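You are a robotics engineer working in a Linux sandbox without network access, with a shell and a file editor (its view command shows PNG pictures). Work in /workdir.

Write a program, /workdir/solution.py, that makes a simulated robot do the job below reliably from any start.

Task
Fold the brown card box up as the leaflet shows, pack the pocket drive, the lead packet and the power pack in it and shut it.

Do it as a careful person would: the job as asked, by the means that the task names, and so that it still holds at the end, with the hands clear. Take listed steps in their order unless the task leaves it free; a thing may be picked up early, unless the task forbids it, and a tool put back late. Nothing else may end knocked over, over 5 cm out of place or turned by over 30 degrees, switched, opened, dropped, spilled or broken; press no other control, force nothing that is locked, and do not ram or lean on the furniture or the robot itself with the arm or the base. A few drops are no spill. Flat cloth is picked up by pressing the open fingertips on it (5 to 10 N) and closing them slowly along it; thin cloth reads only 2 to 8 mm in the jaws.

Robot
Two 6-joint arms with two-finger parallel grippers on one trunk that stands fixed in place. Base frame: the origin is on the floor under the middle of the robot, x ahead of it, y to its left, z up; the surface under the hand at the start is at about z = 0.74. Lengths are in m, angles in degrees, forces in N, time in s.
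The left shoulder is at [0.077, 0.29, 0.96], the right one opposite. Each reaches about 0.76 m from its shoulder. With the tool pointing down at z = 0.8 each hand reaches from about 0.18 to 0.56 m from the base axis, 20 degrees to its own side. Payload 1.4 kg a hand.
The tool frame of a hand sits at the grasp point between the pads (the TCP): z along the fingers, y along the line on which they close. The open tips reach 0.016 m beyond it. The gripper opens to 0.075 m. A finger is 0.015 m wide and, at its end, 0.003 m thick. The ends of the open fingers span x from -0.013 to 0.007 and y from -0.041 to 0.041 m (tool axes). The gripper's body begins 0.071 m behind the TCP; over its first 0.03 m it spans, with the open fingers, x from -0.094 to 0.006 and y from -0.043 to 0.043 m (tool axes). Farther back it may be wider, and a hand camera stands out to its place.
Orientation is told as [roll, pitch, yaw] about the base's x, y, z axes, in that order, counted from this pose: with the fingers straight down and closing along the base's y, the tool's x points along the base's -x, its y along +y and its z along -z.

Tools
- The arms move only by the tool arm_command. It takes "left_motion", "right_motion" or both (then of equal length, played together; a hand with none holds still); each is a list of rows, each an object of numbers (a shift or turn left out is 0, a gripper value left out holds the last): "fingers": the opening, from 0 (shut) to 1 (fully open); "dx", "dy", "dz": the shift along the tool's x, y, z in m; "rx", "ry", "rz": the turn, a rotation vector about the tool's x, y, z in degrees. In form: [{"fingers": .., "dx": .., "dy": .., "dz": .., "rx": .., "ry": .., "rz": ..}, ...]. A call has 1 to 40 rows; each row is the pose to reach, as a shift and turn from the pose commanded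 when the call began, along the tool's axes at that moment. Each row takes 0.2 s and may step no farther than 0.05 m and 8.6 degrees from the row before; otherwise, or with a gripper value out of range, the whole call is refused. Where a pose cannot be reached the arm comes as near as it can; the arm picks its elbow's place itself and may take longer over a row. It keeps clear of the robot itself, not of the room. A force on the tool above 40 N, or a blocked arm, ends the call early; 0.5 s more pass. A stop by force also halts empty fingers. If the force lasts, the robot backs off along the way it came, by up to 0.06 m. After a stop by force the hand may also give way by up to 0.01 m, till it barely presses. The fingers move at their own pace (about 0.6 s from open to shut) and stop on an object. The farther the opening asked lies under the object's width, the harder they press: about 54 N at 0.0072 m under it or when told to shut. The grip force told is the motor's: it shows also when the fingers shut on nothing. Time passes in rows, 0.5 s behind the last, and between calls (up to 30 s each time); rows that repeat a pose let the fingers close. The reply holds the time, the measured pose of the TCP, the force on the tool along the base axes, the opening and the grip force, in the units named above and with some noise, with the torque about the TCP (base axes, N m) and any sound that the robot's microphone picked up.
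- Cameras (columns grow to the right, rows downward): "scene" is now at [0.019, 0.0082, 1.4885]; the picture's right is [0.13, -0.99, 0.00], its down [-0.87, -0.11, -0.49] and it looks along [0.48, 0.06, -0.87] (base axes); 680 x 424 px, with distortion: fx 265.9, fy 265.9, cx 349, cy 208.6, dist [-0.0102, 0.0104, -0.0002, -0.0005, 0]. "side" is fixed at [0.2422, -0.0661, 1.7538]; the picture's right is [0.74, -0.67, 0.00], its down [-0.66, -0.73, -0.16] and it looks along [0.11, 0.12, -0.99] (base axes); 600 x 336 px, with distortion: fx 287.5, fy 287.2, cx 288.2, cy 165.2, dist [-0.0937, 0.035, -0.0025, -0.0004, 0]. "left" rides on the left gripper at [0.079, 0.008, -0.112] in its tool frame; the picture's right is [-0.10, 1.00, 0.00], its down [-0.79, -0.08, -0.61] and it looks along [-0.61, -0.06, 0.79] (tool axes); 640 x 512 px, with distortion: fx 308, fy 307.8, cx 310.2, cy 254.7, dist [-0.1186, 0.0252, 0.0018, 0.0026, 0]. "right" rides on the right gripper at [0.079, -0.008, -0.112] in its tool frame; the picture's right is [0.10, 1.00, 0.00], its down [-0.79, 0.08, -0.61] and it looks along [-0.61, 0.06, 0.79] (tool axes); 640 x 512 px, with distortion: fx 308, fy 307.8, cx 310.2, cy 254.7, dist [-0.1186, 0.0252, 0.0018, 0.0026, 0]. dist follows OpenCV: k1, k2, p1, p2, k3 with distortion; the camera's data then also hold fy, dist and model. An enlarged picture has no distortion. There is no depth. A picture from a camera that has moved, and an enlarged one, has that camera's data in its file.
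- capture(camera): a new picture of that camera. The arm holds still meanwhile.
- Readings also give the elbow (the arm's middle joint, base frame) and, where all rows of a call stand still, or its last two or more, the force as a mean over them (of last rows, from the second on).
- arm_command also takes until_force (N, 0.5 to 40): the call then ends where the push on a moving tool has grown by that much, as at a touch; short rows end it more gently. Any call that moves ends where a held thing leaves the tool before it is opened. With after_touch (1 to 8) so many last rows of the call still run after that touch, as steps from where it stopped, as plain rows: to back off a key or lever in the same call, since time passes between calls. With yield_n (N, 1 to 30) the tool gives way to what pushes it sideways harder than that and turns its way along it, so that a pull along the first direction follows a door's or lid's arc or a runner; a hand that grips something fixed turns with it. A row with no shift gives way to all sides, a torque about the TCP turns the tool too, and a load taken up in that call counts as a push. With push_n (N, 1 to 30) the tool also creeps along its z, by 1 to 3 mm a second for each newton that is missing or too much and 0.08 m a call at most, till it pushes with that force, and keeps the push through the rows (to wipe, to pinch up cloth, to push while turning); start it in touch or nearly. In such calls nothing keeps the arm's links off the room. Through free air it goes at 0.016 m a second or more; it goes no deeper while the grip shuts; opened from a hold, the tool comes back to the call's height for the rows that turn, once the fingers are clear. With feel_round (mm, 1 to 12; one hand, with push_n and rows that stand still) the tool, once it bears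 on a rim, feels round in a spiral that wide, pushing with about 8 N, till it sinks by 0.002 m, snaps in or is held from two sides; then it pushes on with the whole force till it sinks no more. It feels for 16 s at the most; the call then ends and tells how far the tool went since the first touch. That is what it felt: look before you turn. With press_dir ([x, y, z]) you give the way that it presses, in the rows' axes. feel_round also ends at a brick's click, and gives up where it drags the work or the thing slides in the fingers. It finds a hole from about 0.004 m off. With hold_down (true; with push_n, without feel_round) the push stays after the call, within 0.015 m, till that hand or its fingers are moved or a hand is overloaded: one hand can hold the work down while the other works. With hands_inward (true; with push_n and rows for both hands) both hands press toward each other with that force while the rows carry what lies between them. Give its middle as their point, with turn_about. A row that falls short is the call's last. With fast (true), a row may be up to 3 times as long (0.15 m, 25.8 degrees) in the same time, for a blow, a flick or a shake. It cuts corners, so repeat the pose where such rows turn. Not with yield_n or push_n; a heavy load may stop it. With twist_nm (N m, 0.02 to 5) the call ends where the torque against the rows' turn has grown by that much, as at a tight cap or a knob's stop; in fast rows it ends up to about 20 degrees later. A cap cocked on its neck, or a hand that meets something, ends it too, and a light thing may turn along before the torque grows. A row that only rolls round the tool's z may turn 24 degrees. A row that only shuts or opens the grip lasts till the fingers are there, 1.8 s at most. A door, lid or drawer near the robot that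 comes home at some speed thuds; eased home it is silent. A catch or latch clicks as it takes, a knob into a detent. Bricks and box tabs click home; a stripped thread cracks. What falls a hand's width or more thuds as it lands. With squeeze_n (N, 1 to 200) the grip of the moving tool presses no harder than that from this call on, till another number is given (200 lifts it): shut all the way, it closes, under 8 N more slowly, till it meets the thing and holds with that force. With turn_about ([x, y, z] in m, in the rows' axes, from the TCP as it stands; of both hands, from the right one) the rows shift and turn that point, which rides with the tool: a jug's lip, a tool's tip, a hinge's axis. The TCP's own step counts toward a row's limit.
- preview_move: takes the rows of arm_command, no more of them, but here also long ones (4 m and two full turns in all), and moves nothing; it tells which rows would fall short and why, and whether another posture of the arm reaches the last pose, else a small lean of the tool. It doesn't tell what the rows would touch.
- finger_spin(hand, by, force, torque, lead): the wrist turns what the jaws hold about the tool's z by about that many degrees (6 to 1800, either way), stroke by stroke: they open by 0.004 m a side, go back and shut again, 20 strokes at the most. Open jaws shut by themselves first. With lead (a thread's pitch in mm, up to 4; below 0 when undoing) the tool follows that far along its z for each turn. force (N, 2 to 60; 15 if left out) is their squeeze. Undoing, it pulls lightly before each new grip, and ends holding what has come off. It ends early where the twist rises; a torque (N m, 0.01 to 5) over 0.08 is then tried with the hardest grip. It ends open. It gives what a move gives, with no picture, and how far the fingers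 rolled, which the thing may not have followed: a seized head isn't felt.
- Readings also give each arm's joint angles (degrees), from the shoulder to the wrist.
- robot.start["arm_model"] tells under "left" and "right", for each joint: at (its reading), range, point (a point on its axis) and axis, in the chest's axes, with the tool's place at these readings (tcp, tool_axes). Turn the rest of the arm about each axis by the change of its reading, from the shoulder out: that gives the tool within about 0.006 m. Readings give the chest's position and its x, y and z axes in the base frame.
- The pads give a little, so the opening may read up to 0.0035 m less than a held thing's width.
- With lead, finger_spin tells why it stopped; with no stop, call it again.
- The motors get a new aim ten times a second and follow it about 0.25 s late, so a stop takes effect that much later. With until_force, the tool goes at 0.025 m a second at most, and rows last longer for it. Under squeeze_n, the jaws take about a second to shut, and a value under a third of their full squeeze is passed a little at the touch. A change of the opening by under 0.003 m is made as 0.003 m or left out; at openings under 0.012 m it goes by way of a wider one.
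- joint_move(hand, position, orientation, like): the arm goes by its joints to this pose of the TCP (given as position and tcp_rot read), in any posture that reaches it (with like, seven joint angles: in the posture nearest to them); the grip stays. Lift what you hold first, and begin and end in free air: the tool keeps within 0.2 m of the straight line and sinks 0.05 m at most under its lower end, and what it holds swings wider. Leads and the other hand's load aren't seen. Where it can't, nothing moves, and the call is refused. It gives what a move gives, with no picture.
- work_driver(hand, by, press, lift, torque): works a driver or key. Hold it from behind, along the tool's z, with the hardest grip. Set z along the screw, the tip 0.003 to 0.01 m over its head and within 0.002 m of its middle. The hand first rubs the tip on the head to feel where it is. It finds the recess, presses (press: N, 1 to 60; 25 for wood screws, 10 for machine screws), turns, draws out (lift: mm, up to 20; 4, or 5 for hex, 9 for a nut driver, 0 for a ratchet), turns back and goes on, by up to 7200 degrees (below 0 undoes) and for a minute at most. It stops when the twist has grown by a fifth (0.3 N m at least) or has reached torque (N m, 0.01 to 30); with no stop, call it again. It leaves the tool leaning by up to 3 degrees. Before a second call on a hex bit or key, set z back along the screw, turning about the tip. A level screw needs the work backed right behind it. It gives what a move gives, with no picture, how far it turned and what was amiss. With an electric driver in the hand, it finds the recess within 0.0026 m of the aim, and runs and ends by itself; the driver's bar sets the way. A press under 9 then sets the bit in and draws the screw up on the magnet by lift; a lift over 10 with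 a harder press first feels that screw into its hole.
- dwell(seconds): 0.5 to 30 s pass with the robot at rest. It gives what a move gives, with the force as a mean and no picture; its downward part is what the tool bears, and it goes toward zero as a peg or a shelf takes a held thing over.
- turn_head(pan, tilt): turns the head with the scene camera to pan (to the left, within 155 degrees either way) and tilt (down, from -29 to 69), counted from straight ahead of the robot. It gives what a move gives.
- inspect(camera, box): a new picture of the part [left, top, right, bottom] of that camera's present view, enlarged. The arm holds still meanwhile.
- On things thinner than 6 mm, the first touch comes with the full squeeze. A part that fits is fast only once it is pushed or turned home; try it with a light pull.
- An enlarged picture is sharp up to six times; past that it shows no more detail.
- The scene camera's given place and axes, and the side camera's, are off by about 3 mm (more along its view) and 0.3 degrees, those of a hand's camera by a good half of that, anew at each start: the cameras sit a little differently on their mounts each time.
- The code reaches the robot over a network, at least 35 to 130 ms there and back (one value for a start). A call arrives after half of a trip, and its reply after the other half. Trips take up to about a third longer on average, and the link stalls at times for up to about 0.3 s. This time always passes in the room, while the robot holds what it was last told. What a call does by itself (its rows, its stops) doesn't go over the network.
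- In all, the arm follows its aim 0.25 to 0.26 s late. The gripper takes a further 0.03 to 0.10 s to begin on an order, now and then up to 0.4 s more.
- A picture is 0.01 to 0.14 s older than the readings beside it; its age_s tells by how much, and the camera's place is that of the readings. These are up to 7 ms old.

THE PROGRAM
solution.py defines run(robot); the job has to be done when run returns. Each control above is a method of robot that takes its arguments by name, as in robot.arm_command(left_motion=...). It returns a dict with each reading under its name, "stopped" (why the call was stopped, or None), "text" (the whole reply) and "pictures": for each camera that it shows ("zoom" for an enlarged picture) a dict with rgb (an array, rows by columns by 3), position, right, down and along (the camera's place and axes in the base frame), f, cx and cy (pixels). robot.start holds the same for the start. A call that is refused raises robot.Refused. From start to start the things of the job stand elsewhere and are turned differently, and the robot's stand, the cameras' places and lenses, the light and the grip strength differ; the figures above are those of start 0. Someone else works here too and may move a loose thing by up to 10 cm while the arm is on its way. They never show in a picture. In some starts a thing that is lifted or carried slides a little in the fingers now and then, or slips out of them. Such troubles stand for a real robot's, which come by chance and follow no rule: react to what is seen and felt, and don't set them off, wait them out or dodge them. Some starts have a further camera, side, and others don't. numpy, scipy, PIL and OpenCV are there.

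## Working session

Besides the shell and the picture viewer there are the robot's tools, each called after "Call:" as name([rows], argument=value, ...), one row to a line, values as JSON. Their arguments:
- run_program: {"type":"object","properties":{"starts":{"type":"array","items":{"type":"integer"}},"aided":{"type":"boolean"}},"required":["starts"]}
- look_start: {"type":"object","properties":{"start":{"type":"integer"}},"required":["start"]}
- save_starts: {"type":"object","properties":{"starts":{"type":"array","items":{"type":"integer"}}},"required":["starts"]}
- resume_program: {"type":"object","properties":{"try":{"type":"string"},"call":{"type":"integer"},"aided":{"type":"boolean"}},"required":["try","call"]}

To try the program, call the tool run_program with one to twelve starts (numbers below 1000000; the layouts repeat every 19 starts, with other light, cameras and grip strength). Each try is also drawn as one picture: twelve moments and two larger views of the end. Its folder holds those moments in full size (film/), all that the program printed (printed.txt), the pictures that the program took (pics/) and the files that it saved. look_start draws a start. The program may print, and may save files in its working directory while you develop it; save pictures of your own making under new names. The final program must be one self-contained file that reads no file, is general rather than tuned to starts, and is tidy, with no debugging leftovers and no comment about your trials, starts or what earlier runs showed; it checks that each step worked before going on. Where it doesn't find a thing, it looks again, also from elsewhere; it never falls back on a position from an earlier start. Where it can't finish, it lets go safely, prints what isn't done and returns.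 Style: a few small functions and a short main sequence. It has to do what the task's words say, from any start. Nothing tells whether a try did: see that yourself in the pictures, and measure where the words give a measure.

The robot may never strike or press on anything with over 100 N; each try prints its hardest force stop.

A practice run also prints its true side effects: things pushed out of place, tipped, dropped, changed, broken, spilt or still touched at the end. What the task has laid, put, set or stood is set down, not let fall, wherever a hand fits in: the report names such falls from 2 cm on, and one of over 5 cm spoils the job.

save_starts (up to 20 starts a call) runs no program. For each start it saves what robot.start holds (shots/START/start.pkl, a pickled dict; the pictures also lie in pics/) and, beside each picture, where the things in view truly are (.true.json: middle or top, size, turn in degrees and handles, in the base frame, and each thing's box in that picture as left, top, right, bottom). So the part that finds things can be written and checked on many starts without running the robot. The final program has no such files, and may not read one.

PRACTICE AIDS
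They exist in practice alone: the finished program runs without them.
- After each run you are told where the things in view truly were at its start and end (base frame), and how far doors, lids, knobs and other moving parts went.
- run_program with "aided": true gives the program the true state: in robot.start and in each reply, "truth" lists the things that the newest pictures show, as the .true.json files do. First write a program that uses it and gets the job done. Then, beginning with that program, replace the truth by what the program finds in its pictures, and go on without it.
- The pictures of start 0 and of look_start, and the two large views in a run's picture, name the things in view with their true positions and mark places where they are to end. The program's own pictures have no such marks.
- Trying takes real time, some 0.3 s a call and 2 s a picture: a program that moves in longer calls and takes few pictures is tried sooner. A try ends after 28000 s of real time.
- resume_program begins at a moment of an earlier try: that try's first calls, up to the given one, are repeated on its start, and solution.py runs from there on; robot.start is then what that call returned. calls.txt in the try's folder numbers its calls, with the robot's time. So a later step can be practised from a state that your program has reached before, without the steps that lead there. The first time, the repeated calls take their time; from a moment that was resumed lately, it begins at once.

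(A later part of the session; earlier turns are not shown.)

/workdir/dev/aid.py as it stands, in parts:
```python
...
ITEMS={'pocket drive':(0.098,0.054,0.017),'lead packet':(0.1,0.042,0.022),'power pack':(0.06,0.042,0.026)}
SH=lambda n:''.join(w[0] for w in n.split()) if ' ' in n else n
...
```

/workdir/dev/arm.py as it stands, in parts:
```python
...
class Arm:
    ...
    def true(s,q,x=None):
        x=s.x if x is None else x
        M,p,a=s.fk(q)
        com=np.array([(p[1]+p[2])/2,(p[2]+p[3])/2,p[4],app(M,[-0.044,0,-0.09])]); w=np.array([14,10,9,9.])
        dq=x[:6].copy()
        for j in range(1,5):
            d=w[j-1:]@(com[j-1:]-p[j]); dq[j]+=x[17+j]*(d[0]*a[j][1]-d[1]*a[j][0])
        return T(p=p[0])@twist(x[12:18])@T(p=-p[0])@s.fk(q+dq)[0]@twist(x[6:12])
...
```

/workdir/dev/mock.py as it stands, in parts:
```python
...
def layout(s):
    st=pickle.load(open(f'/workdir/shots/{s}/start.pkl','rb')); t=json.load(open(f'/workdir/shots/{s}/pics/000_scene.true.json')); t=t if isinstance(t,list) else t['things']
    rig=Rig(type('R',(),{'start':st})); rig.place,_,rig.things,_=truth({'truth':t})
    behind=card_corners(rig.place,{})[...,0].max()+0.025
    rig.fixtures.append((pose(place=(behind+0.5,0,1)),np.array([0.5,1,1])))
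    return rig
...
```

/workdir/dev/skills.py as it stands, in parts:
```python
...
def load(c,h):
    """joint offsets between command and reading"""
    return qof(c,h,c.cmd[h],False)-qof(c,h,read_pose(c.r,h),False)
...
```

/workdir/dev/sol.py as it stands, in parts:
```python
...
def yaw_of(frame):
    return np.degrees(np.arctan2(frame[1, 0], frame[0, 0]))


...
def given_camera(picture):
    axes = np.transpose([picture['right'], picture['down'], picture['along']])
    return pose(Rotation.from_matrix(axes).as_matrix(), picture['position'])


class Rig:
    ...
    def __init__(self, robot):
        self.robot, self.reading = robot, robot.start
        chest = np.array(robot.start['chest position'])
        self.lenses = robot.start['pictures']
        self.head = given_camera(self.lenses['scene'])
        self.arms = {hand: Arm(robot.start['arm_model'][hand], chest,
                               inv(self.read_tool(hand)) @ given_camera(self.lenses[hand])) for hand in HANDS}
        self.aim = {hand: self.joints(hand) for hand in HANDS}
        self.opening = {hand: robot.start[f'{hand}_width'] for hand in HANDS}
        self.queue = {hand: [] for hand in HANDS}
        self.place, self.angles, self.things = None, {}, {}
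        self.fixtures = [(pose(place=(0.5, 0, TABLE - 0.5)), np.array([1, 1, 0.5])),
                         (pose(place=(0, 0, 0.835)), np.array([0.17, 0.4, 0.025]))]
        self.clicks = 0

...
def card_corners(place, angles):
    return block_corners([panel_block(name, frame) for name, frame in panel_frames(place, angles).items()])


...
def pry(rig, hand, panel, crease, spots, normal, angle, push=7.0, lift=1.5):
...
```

View /workdir/start0/pics/000_scene.png

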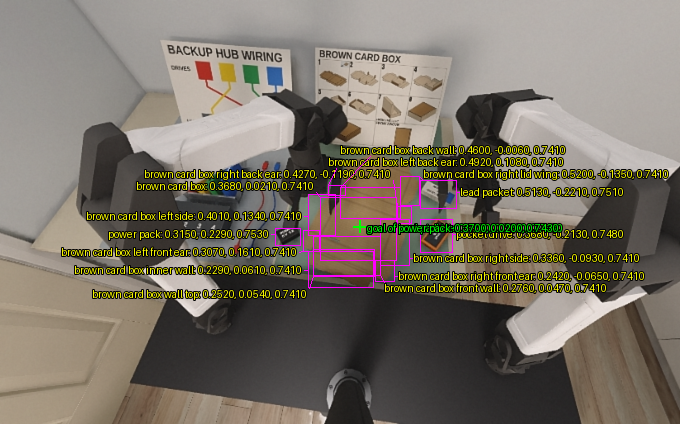

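```bash
cd /workdir && cat > /tmp/l.py <<'E'
import sys; sys.path.insert(0,'/workdir/dev')
from mock import *
import glob
for s in range(19):
    rig=layout(s); c=rig.place[:2,3]; C=card_corners(rig.place,{})
    T={}
    for f in glob.glob(f'shots/{s}/pics/*.true.json'):
        t=json.load(open(f)); t=t if isinstance(t,list) else t['things']
        for x in t: T[x['name']]=x
    if s==0: print([ (n,x.get('size')) for n,x in T.items() if not n.startswith('brown')])
    o=' '.join(f"{SH(n)}({(b[0][0,3]-c[0])*1e3:.0f},{(b[0][1,3]-c[1])*1e3:.0f},{(yaw_of(b[0])+90)%180-90:.0f})" for n,b in sorted(rig.things.items()))
    oth=' '.join(f"{SH(n)}({(x['centre'][0]-c[0])*1e3:.0f},{(x['centre'][1]-c[1])*1e3:.0f})" for n,x in sorted(T.items()) if not n.startswith('brown') and n not in ITEMS and 'centre' in x)
    print(s,f'c {c[0]*1e3:.0f},{c[1]*1e3:.0f} yaw {yaw_of(rig.place):.0f} x {C[...,0].min()*1e3:.0f}..{C[...,0].max()*1e3:.0f}',o,oth)
E
python3 /tmp/l.py
```

```text
[('pocket drive', [0.098, 0.054, 0.017]), ('lead packet', [0.1, 0.042, 0.022]), ('power pack', [0.06, 0.042, 0.026])]
0 c 368,21 yaw -16 x 181..670 lp(145,-242,63) pd(0,-234,-33) pp(-53,208,-51) 
1 c 320,42 yaw -11 x 138..621 lp(198,-262,-65) pd(-33,-264,-3) pp(167,172,72) 
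2 c 310,-31 yaw 2 x 139..602 lp(-49,-240,24) pd(146,-241,-26) pp(-4,228,28) 
3 c 480,-101 yaw -12 x 297..781 lp(61,-215,2) pd(-107,-210,-56) pp(59,214,79) bul(25,316) bup(-130,329) rup(-130,371)
4 c 384,-19 yaw -26 x 192..682 lp(160,-274,-28) pd(-61,-235,-38) pp(-74,220,44) bup(-134,297)
5 c 390,-28 yaw -8 x 211..689 lp(105,-221,-19) pd(-93,-226,-29) pp(171,150,55) bul(15,293) bup(-140,306) rup(-140,348)
6 c 307,45 yaw -11 x 125..608 lp(262,-216,-37) pd(-40,-217,-70) pp(133,248,-90) 
7 c 429,-25 yaw 21 x 239..730 lp(175,-216,-12) pd(-29,-236,87) pp(99,218,78) bup(-129,303) rup(-129,345)
8 c 309,44 yaw -10 x 128..609 lp(81,-192,44) pd(-50,-203,73) pp(72,235,-28) bul(46,321)
9 c 342,-55 yaw -15 x 156..644 lp(129,-270,11) pd(-8,-262,27) pp(124,204,66) bul(13,270) db(70,455) rul(13,312) rup(-142,325) uh(-69,455)
10 c 404,-36 yaw -9 x 224..703 lp(189,-235,-65) pd(42,-235,13) pp(53,208,-3) bup(-104,314)
11 c 336,-66 yaw 19 x 147..638 lp(254,-160,-49) pd(56,-198,-25) pp(-8,215,16) 
12 c 329,49 yaw 18 x 141..631 lp(205,-165,-37) pd(-69,-224,-33) pp(94,208,-2) 
13 c 417,84 yaw 9 x 237..716 lp(195,-174,-21) pd(9,-201,-82) pp(186,238,16) bup(-117,344)
14 c 368,-8 yaw 13 x 184..669 lp(195,-205,-21) pd(37,-205,89) pp(-11,272,2) 
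15 c 327,92 yaw 18 x 139..629 lp(145,-201,47) pd(-7,-224,-27) pp(220,203,-74) 
16 c 333,51 yaw 10 x 152..633 lp(233,-210,1) pd(-72,-211,8) pp(74,246,83) bul(22,314)
17 c 342,2 yaw 7 x 164..640 lp(154,-190,-28) pd(-108,-236,67) pp(143,228,-40) 
18 c 330,-56 yaw -16 x 143..632 lp(164,-237,-8) pd(-41,-209,51) pp(191,234,22) 
```

```bash
cd /workdir && cat > /tmp/t.py <<'E'
import sys; sys.path.insert(0,'/workdir/dev')
from mock import *
import os
ims=[]
for s in range(19):
    st=pickle.load(open(f'shots/{s}/start.pkl','rb')); rig=layout(s); c=rig.place[:3,3]
    p=st['pictures'].get('side')
    if p is None: continue
    cam=given_camera(p); xs=np.arange(0.42,-0.28,-0.002); ys=np.arange(0.48,-0.42,-0.002)
    G=np.stack(np.meshgrid(xs+c[0],ys+c[1],[TABLE],indexing='ij'),-1)[:,:,0]
    L=(G-cam[:3,3])@cam[:3,:3]
    px=cv2.projectPoints(L.reshape(-1,3),np.zeros(3),np.zeros(3),np.array([[p['f'],0,p['cx']],[0,p.get('fy',p['f']),p['cy']],[0,0,1]]),np.array(p.get('dist',[0]*5),float))[0].reshape(*G.shape[:2],2).astype(np.float32)
    im=cv2.remap(p['rgb'][:,:,::-1],px,None,cv2.INTER_CUBIC)
    for v in np.arange(-.4,.5,.1):
        for u in np.arange(-.2,.4,.1): cv2.circle(im,(int((0.48-v)/.002),int((0.42-u)/.002)),2,(0,0,255),-1)
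    cv2.putText(im,str(s),(5,25),0,0.8,(0,255,255),2); ims.append(im)
print(len(ims))
ims=ims[:9]; cv2.imwrite('/tmp/top.png',np.vstack([np.hstack(ims[i:i+3]) for i in range(0,len(ims)-2,3)]))
E
python3 /tmp/t.py
```

```text
19
```

View /tmp/top.png

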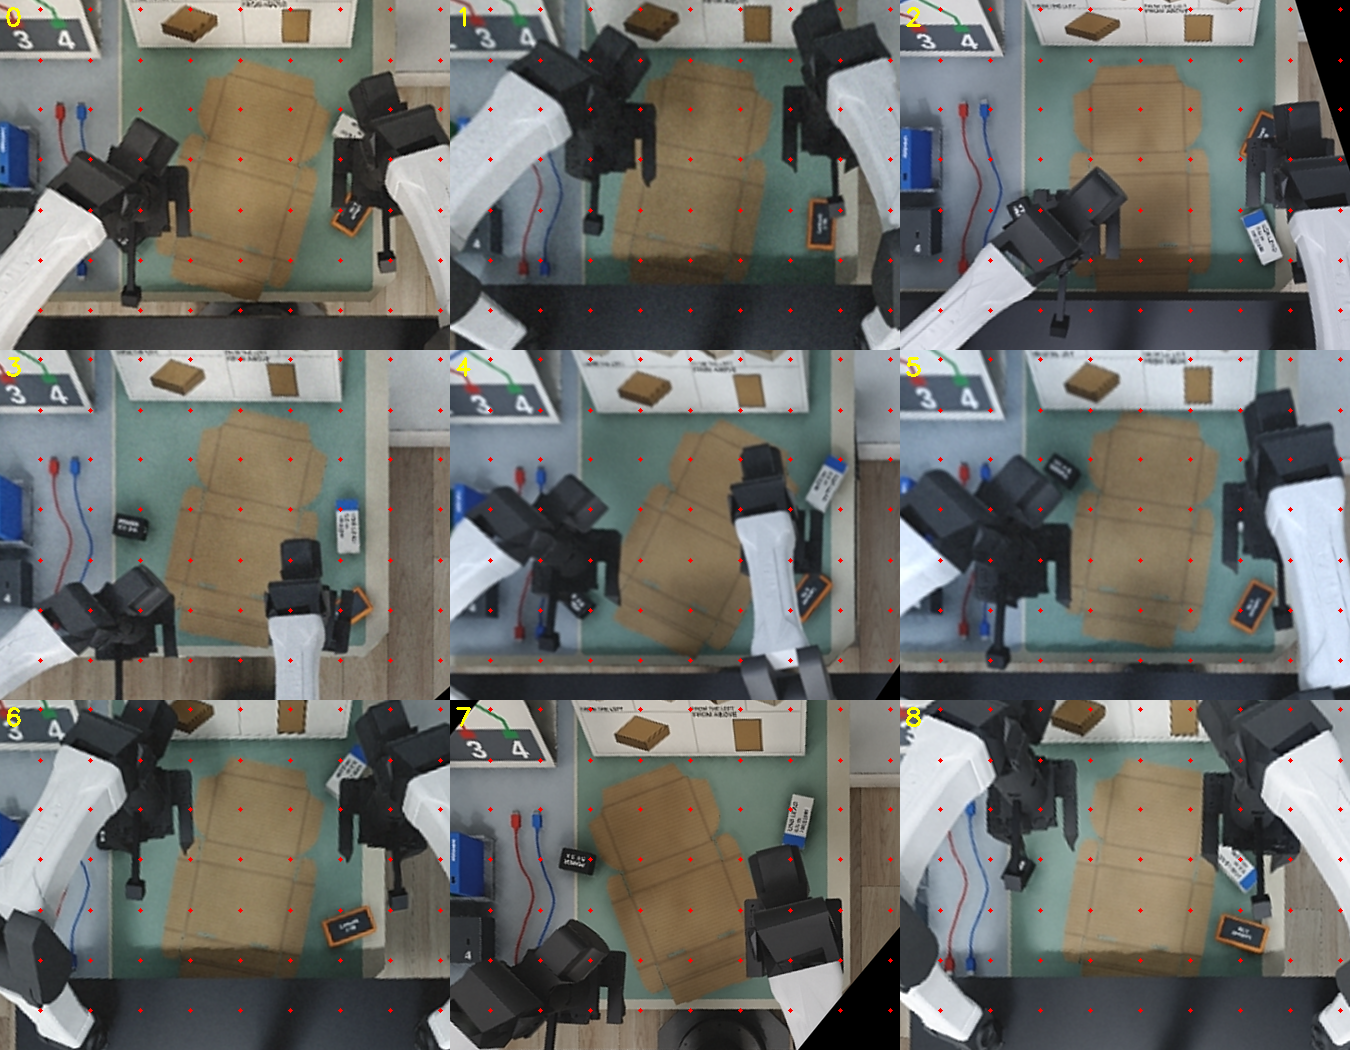

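```bash
cd /workdir
cp -r dev/src /tmp/src_old; python3 - <<'E'
import json,glob
for s in (9,3):
  for f in glob.glob(f'/workdir/shots/{s}/pics/*.true.json'):
    t=json.load(open(f)); t=t if isinstance(t,list) else t['things']
    for x in t:
        if not x['name'].startswith('brown') and x['name'] not in('pocket drive','lead packet','power pack'): print(s,{k:v for k,v in x.items() if k!='box'})
E
cat dev/build.sh; head -c 1500 runs/022_start0/calls.txt | head -5; ls runs/022_start0 | head -20
```

```text
9 {'name': 'drive bank', 'centre': [0.412, 0.4, 0.785], 'size': [0.176, 0.124, 0.09], 'yaw': -90.0, 'tilt': 0, 'foot_top_z': [0.74, 0.83]}
9 {'name': 'usb hub', 'centre': [0.273, 0.4, 0.764], 'size': [0.176, 0.09, 0.048], 'yaw': -90.0, 'tilt': 0, 'foot_top_z': [0.74, 0.788]}
9 {'name': 'red usb lead', 'centre': [0.355, 0.257, 0.743], 'corners': [[0.221, 0.27, 0.744], [0.489, 0.27, 0.744], [0.489, 0.27, 0.744], [0.221, 0.27, 0.744]], 'top_z': 0.745}
9 {'name': 'red usb plug', 'centre': [0.51, 0.27, 0.744], 'size': [0.016, 0.009, 0.044], 'yaw': -90.0, 'tilt': 90, 'foot_top_z': [0.74, 0.749]}
9 {'name': 'blue usb lead', 'centre': [0.355, 0.215, 0.743], 'corners': [[0.221, 0.228, 0.744], [0.489, 0.228, 0.744], [0.489, 0.228, 0.744], [0.221, 0.228, 0.744]], 'top_z': 0.745}
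9 {'name': 'red usb plug', 'centre': [0.2, 0.27, 0.744], 'size': [0.016, 0.009, 0.044], 'yaw': -90.0, 'tilt': 90, 'foot_top_z': [0.74, 0.749]}
9 {'name': 'drive bank', 'centre': [0.412, 0.4, 0.785], 'size': [0.176, 0.124, 0.09], 'yaw': -90.0, 'tilt': 0, 'foot_top_z': [0.74, 0.83]}
9 {'name': 'usb hub', 'centre': [0.273, 0.4, 0.764], 'size': [0.176, 0.09, 0.048], 'yaw': -90.0, 'tilt': 0, 'foot_top_z': [0.74, 0.788]}
9 {'name': 'red usb lead', 'centre': [0.355, 0.257, 0.743], 'corners': [[0.221, 0.27, 0.744], [0.489, 0.27, 0.744], [0.489, 0.27, 0.744], [0.221, 0.27, 0.744]], 'top_z': 0.745}
9 {'name': 'red usb plug', 'centre': [0.51, 0.27, 0.744], 'size': [0.016, 0.009, 0.044], 'yaw': -90.0, 'tilt': 90, 'foot_top_z': [0.74, 0.749]}
9 {'name': 'blue usb lead', 'centre': [0.355, 0.215, 0.743], 'corners': [[0.221, 0.228, 0.744], [0.489, 0.228, 0.744], [0.489, 0.228, 0.744], [0.221, 0.228, 0.744]], 'top_z': 0.745}
9 {'name': 'red usb plug', 'centre': [0.2, 0.27, 0.744], 'size': [0.016, 0.009, 0.044], 'yaw': -90.0, 'tilt': 90, 'foot_top_z': [0.74, 0.749]}
9 {'name': 'drive bank', 'centre': [0.412, 0.4, 0.785], 'size': [0.176, 0.124, 0.09], 'yaw': -90.0, 'tilt': 0, 'foot_top_z': [0.74, 0.83]}
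9 {'name': 'usb hub', 'centre': [0.273, 0.4, 0.764], 'size': [0.176, 0.09, 0.048], 'yaw': -90.0, 'tilt': 0, 'foot_top_z': [0.74, 0.788]}
9 {'name': 'red usb lead', 'centre': [0.355, 0.257, 0.743], 'corners': [[0.221, 0.27, 0.744], [0.489, 0.27, 0.744], [0.489, 0.27, 0.744], [0.221, 0.27, 0.744]], 'top_z': 0.745}
9 {'name': 'red usb plug', 'centre': [0.51, 0.27, 0.744], 'size': [0.016, 0.009, 0.044], 'yaw': -90.0, 'tilt': 90, 'foot_top_z': [0.74, 0.749]}
9 {'name': 'blue usb lead', 'centre': [0.355, 0.215, 0.743], 'corners': [[0.221, 0.228, 0.744], [0.489, 0.228, 0.744], [0.489, 0.228, 0.744], [0.221, 0.228, 0.744]], 'top_z': 0.745}
9 {'name': 'red usb plug', 'centre': [0.2, 0.27, 0.744], 'size': [0.016, 0.009, 0.044], 'yaw': -90.0, 'tilt': 90, 'foot_top_z': [0.74, 0.749]}
9 {'name': 'drive bank', 'centre': [0.412, 0.4, 0.785], 'size': [0.176, 0.124, 0.09], 'yaw': -90.0, 'tilt': 0, 'foot_top_z': [0.74, 0.83]}
9 {'name': 'usb hub', 'centre': [0.273, 0.4, 0.764], 'size': [0.176, 0.09, 0.048], 'yaw': -90.0, 'tilt': 0, 'foot_top_z': [0.74, 0.788]}
9 {'name': 'red usb lead', 'centre': [0.355, 0.257, 0.743], 'corners': [[0.221, 0.27, 0.744], [0.489, 0.27, 0.744], [0.489, 0.27, 0.744], [0.221, 0.27, 0.744]], 'top_z': 0.745}
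9 {'name': 'red usb plug', 'centre': [0.51, 0.27, 0.744], 'size': [0.016, 0.009, 0.044], 'yaw': -90.0, 'tilt': 90, 'foot_top_z': [0.74, 0.749]}
9 {'name': 'blue usb lead', 'centre': [0.355, 0.215, 0.743], 'corners': [[0.221, 0.228, 0.744], [0.489, 0.228, 0.744], [0.489, 0.228, 0.744], [0.221, 0.228, 0.744]], 'top_z': 0.745}
9 {'name': 'red usb plug', 'centre': [0.2, 0.27, 0.744], 'size': [0.016, 0.009, 0.044], 'yaw': -90.0, 'tilt': 90, 'foot_top_z': [0.74, 0.749]}
3 {'name': 'blue usb plug', 'centre': [0.35, 0.228, 0.744], 'size': [0.016, 0.009, 0.044], 'yaw': -90.0, 'tilt': 90, 'foot_top_z': [0.74, 0.749]}
3 {'name': 'red usb plug', 'centre': [0.35, 0.27, 0.744], 'size': [0.016, 0.009, 0.044], 'yaw': -90.0, 'tilt': 90, 'foot_top_z': [0.74, 0.749]}
3 {'name': 'blue usb lead', 'centre': [0.505, 0.215, 0.743], 'corners': [[0.371, 0.228, 0.744], [0.639, 0.228, 0.744], [0.639, 0.228, 0.744], [0.371, 0.228, 0.744]], 'top_z': 0.745}
3 {'name': 'blue usb plug', 'centre': [0.35, 0.228, 0.744], 'size': [0.016, 0.009, 0.044], 'yaw': -90.0, 'tilt': 90, 'foot_top_z': [0.74, 0.749]}
3 {'name': 'red usb plug', 'centre': [0.35, 0.27, 0.744], 'size': [0.016, 0.009, 0.044], 'yaw': -90.0, 'tilt': 90, 'foot_top_z': [0.74, 0.749]}
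3 {'name': 'blue usb lead', 'centre': [0.505, 0.215, 0.743], 'corners': [[0.371, 0.228, 0.744], [0.639, 0.228, 0.744], [0.639, 0.228, 0.744], [0.371, 0.228, 0.744]], 'top_z': 0.745}
3 {'name': 'blue usb plug', 'centre': [0.35, 0.228, 0.744], 'size': [0.016, 0.009, 0.044], 'yaw': -90.0, 'tilt': 90, 'foot_top_z': [0.74, 0.749]}
3 {'name': 'red usb plug', 'centre': [0.35, 0.27, 0.744], 'size': [0.016, 0.009, 0.044], 'yaw': -90.0, 'tilt': 90, 'foot_top_z': [0.74, 0.749]}
3 {'name': 'blue usb lead', 'centre': [0.505, 0.215, 0.743], 'corners': [[0.371, 0.228, 0.744], [0.639, 0.228, 0.744], [0.639, 0.228, 0.744], [0.371, 0.228, 0.744]], 'top_z': 0.745}
3 {'name': 'blue usb plug', 'centre': [0.35, 0.228, 0.744], 'size': [0.016, 0.009, 0.044], 'yaw': -90.0, 'tilt': 90, 'foot_top_z': [0.74, 0.749]}
3 {'name': 'red usb plug', 'centre': [0.35, 0.27, 0.744], 'size': [0.016, 0.009, 0.044], 'yaw': -90.0, 'tilt': 90, 'foot_top_z': [0.74, 0.749]}
3 {'name': 'blue usb lead', 'centre': [0.505, 0.215, 0.743], 'corners': [[0.371, 0.228, 0.744], [0.639, 0.228, 0.744], [0.639, 0.228, 0.744], [0.371, 0.228, 0.744]], 'top_z': 0.745}
#!/bin/sh
cd /workdir/dev; cat src/*.py > sol.py; python3 -c "import sol"
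1 1.4 s joint_move
2 2.6 s joint_move
3 2.7 s inspect
4 3.0 s inspect
5 3.1 s inspect
calls.txt
film
film.png
pics
printed.txt
solution.py
state_46.pkl
state_52.pkl
state_62.pkl
state_73.pkl
view_0044.pkl
view_0045.pkl
view_0046.pkl
view_0050.pkl
view_0051.pkl
view_0052.pkl
view_0060.pkl
view_0061.pkl
view_0062.pkl
view_0071.pkl
```

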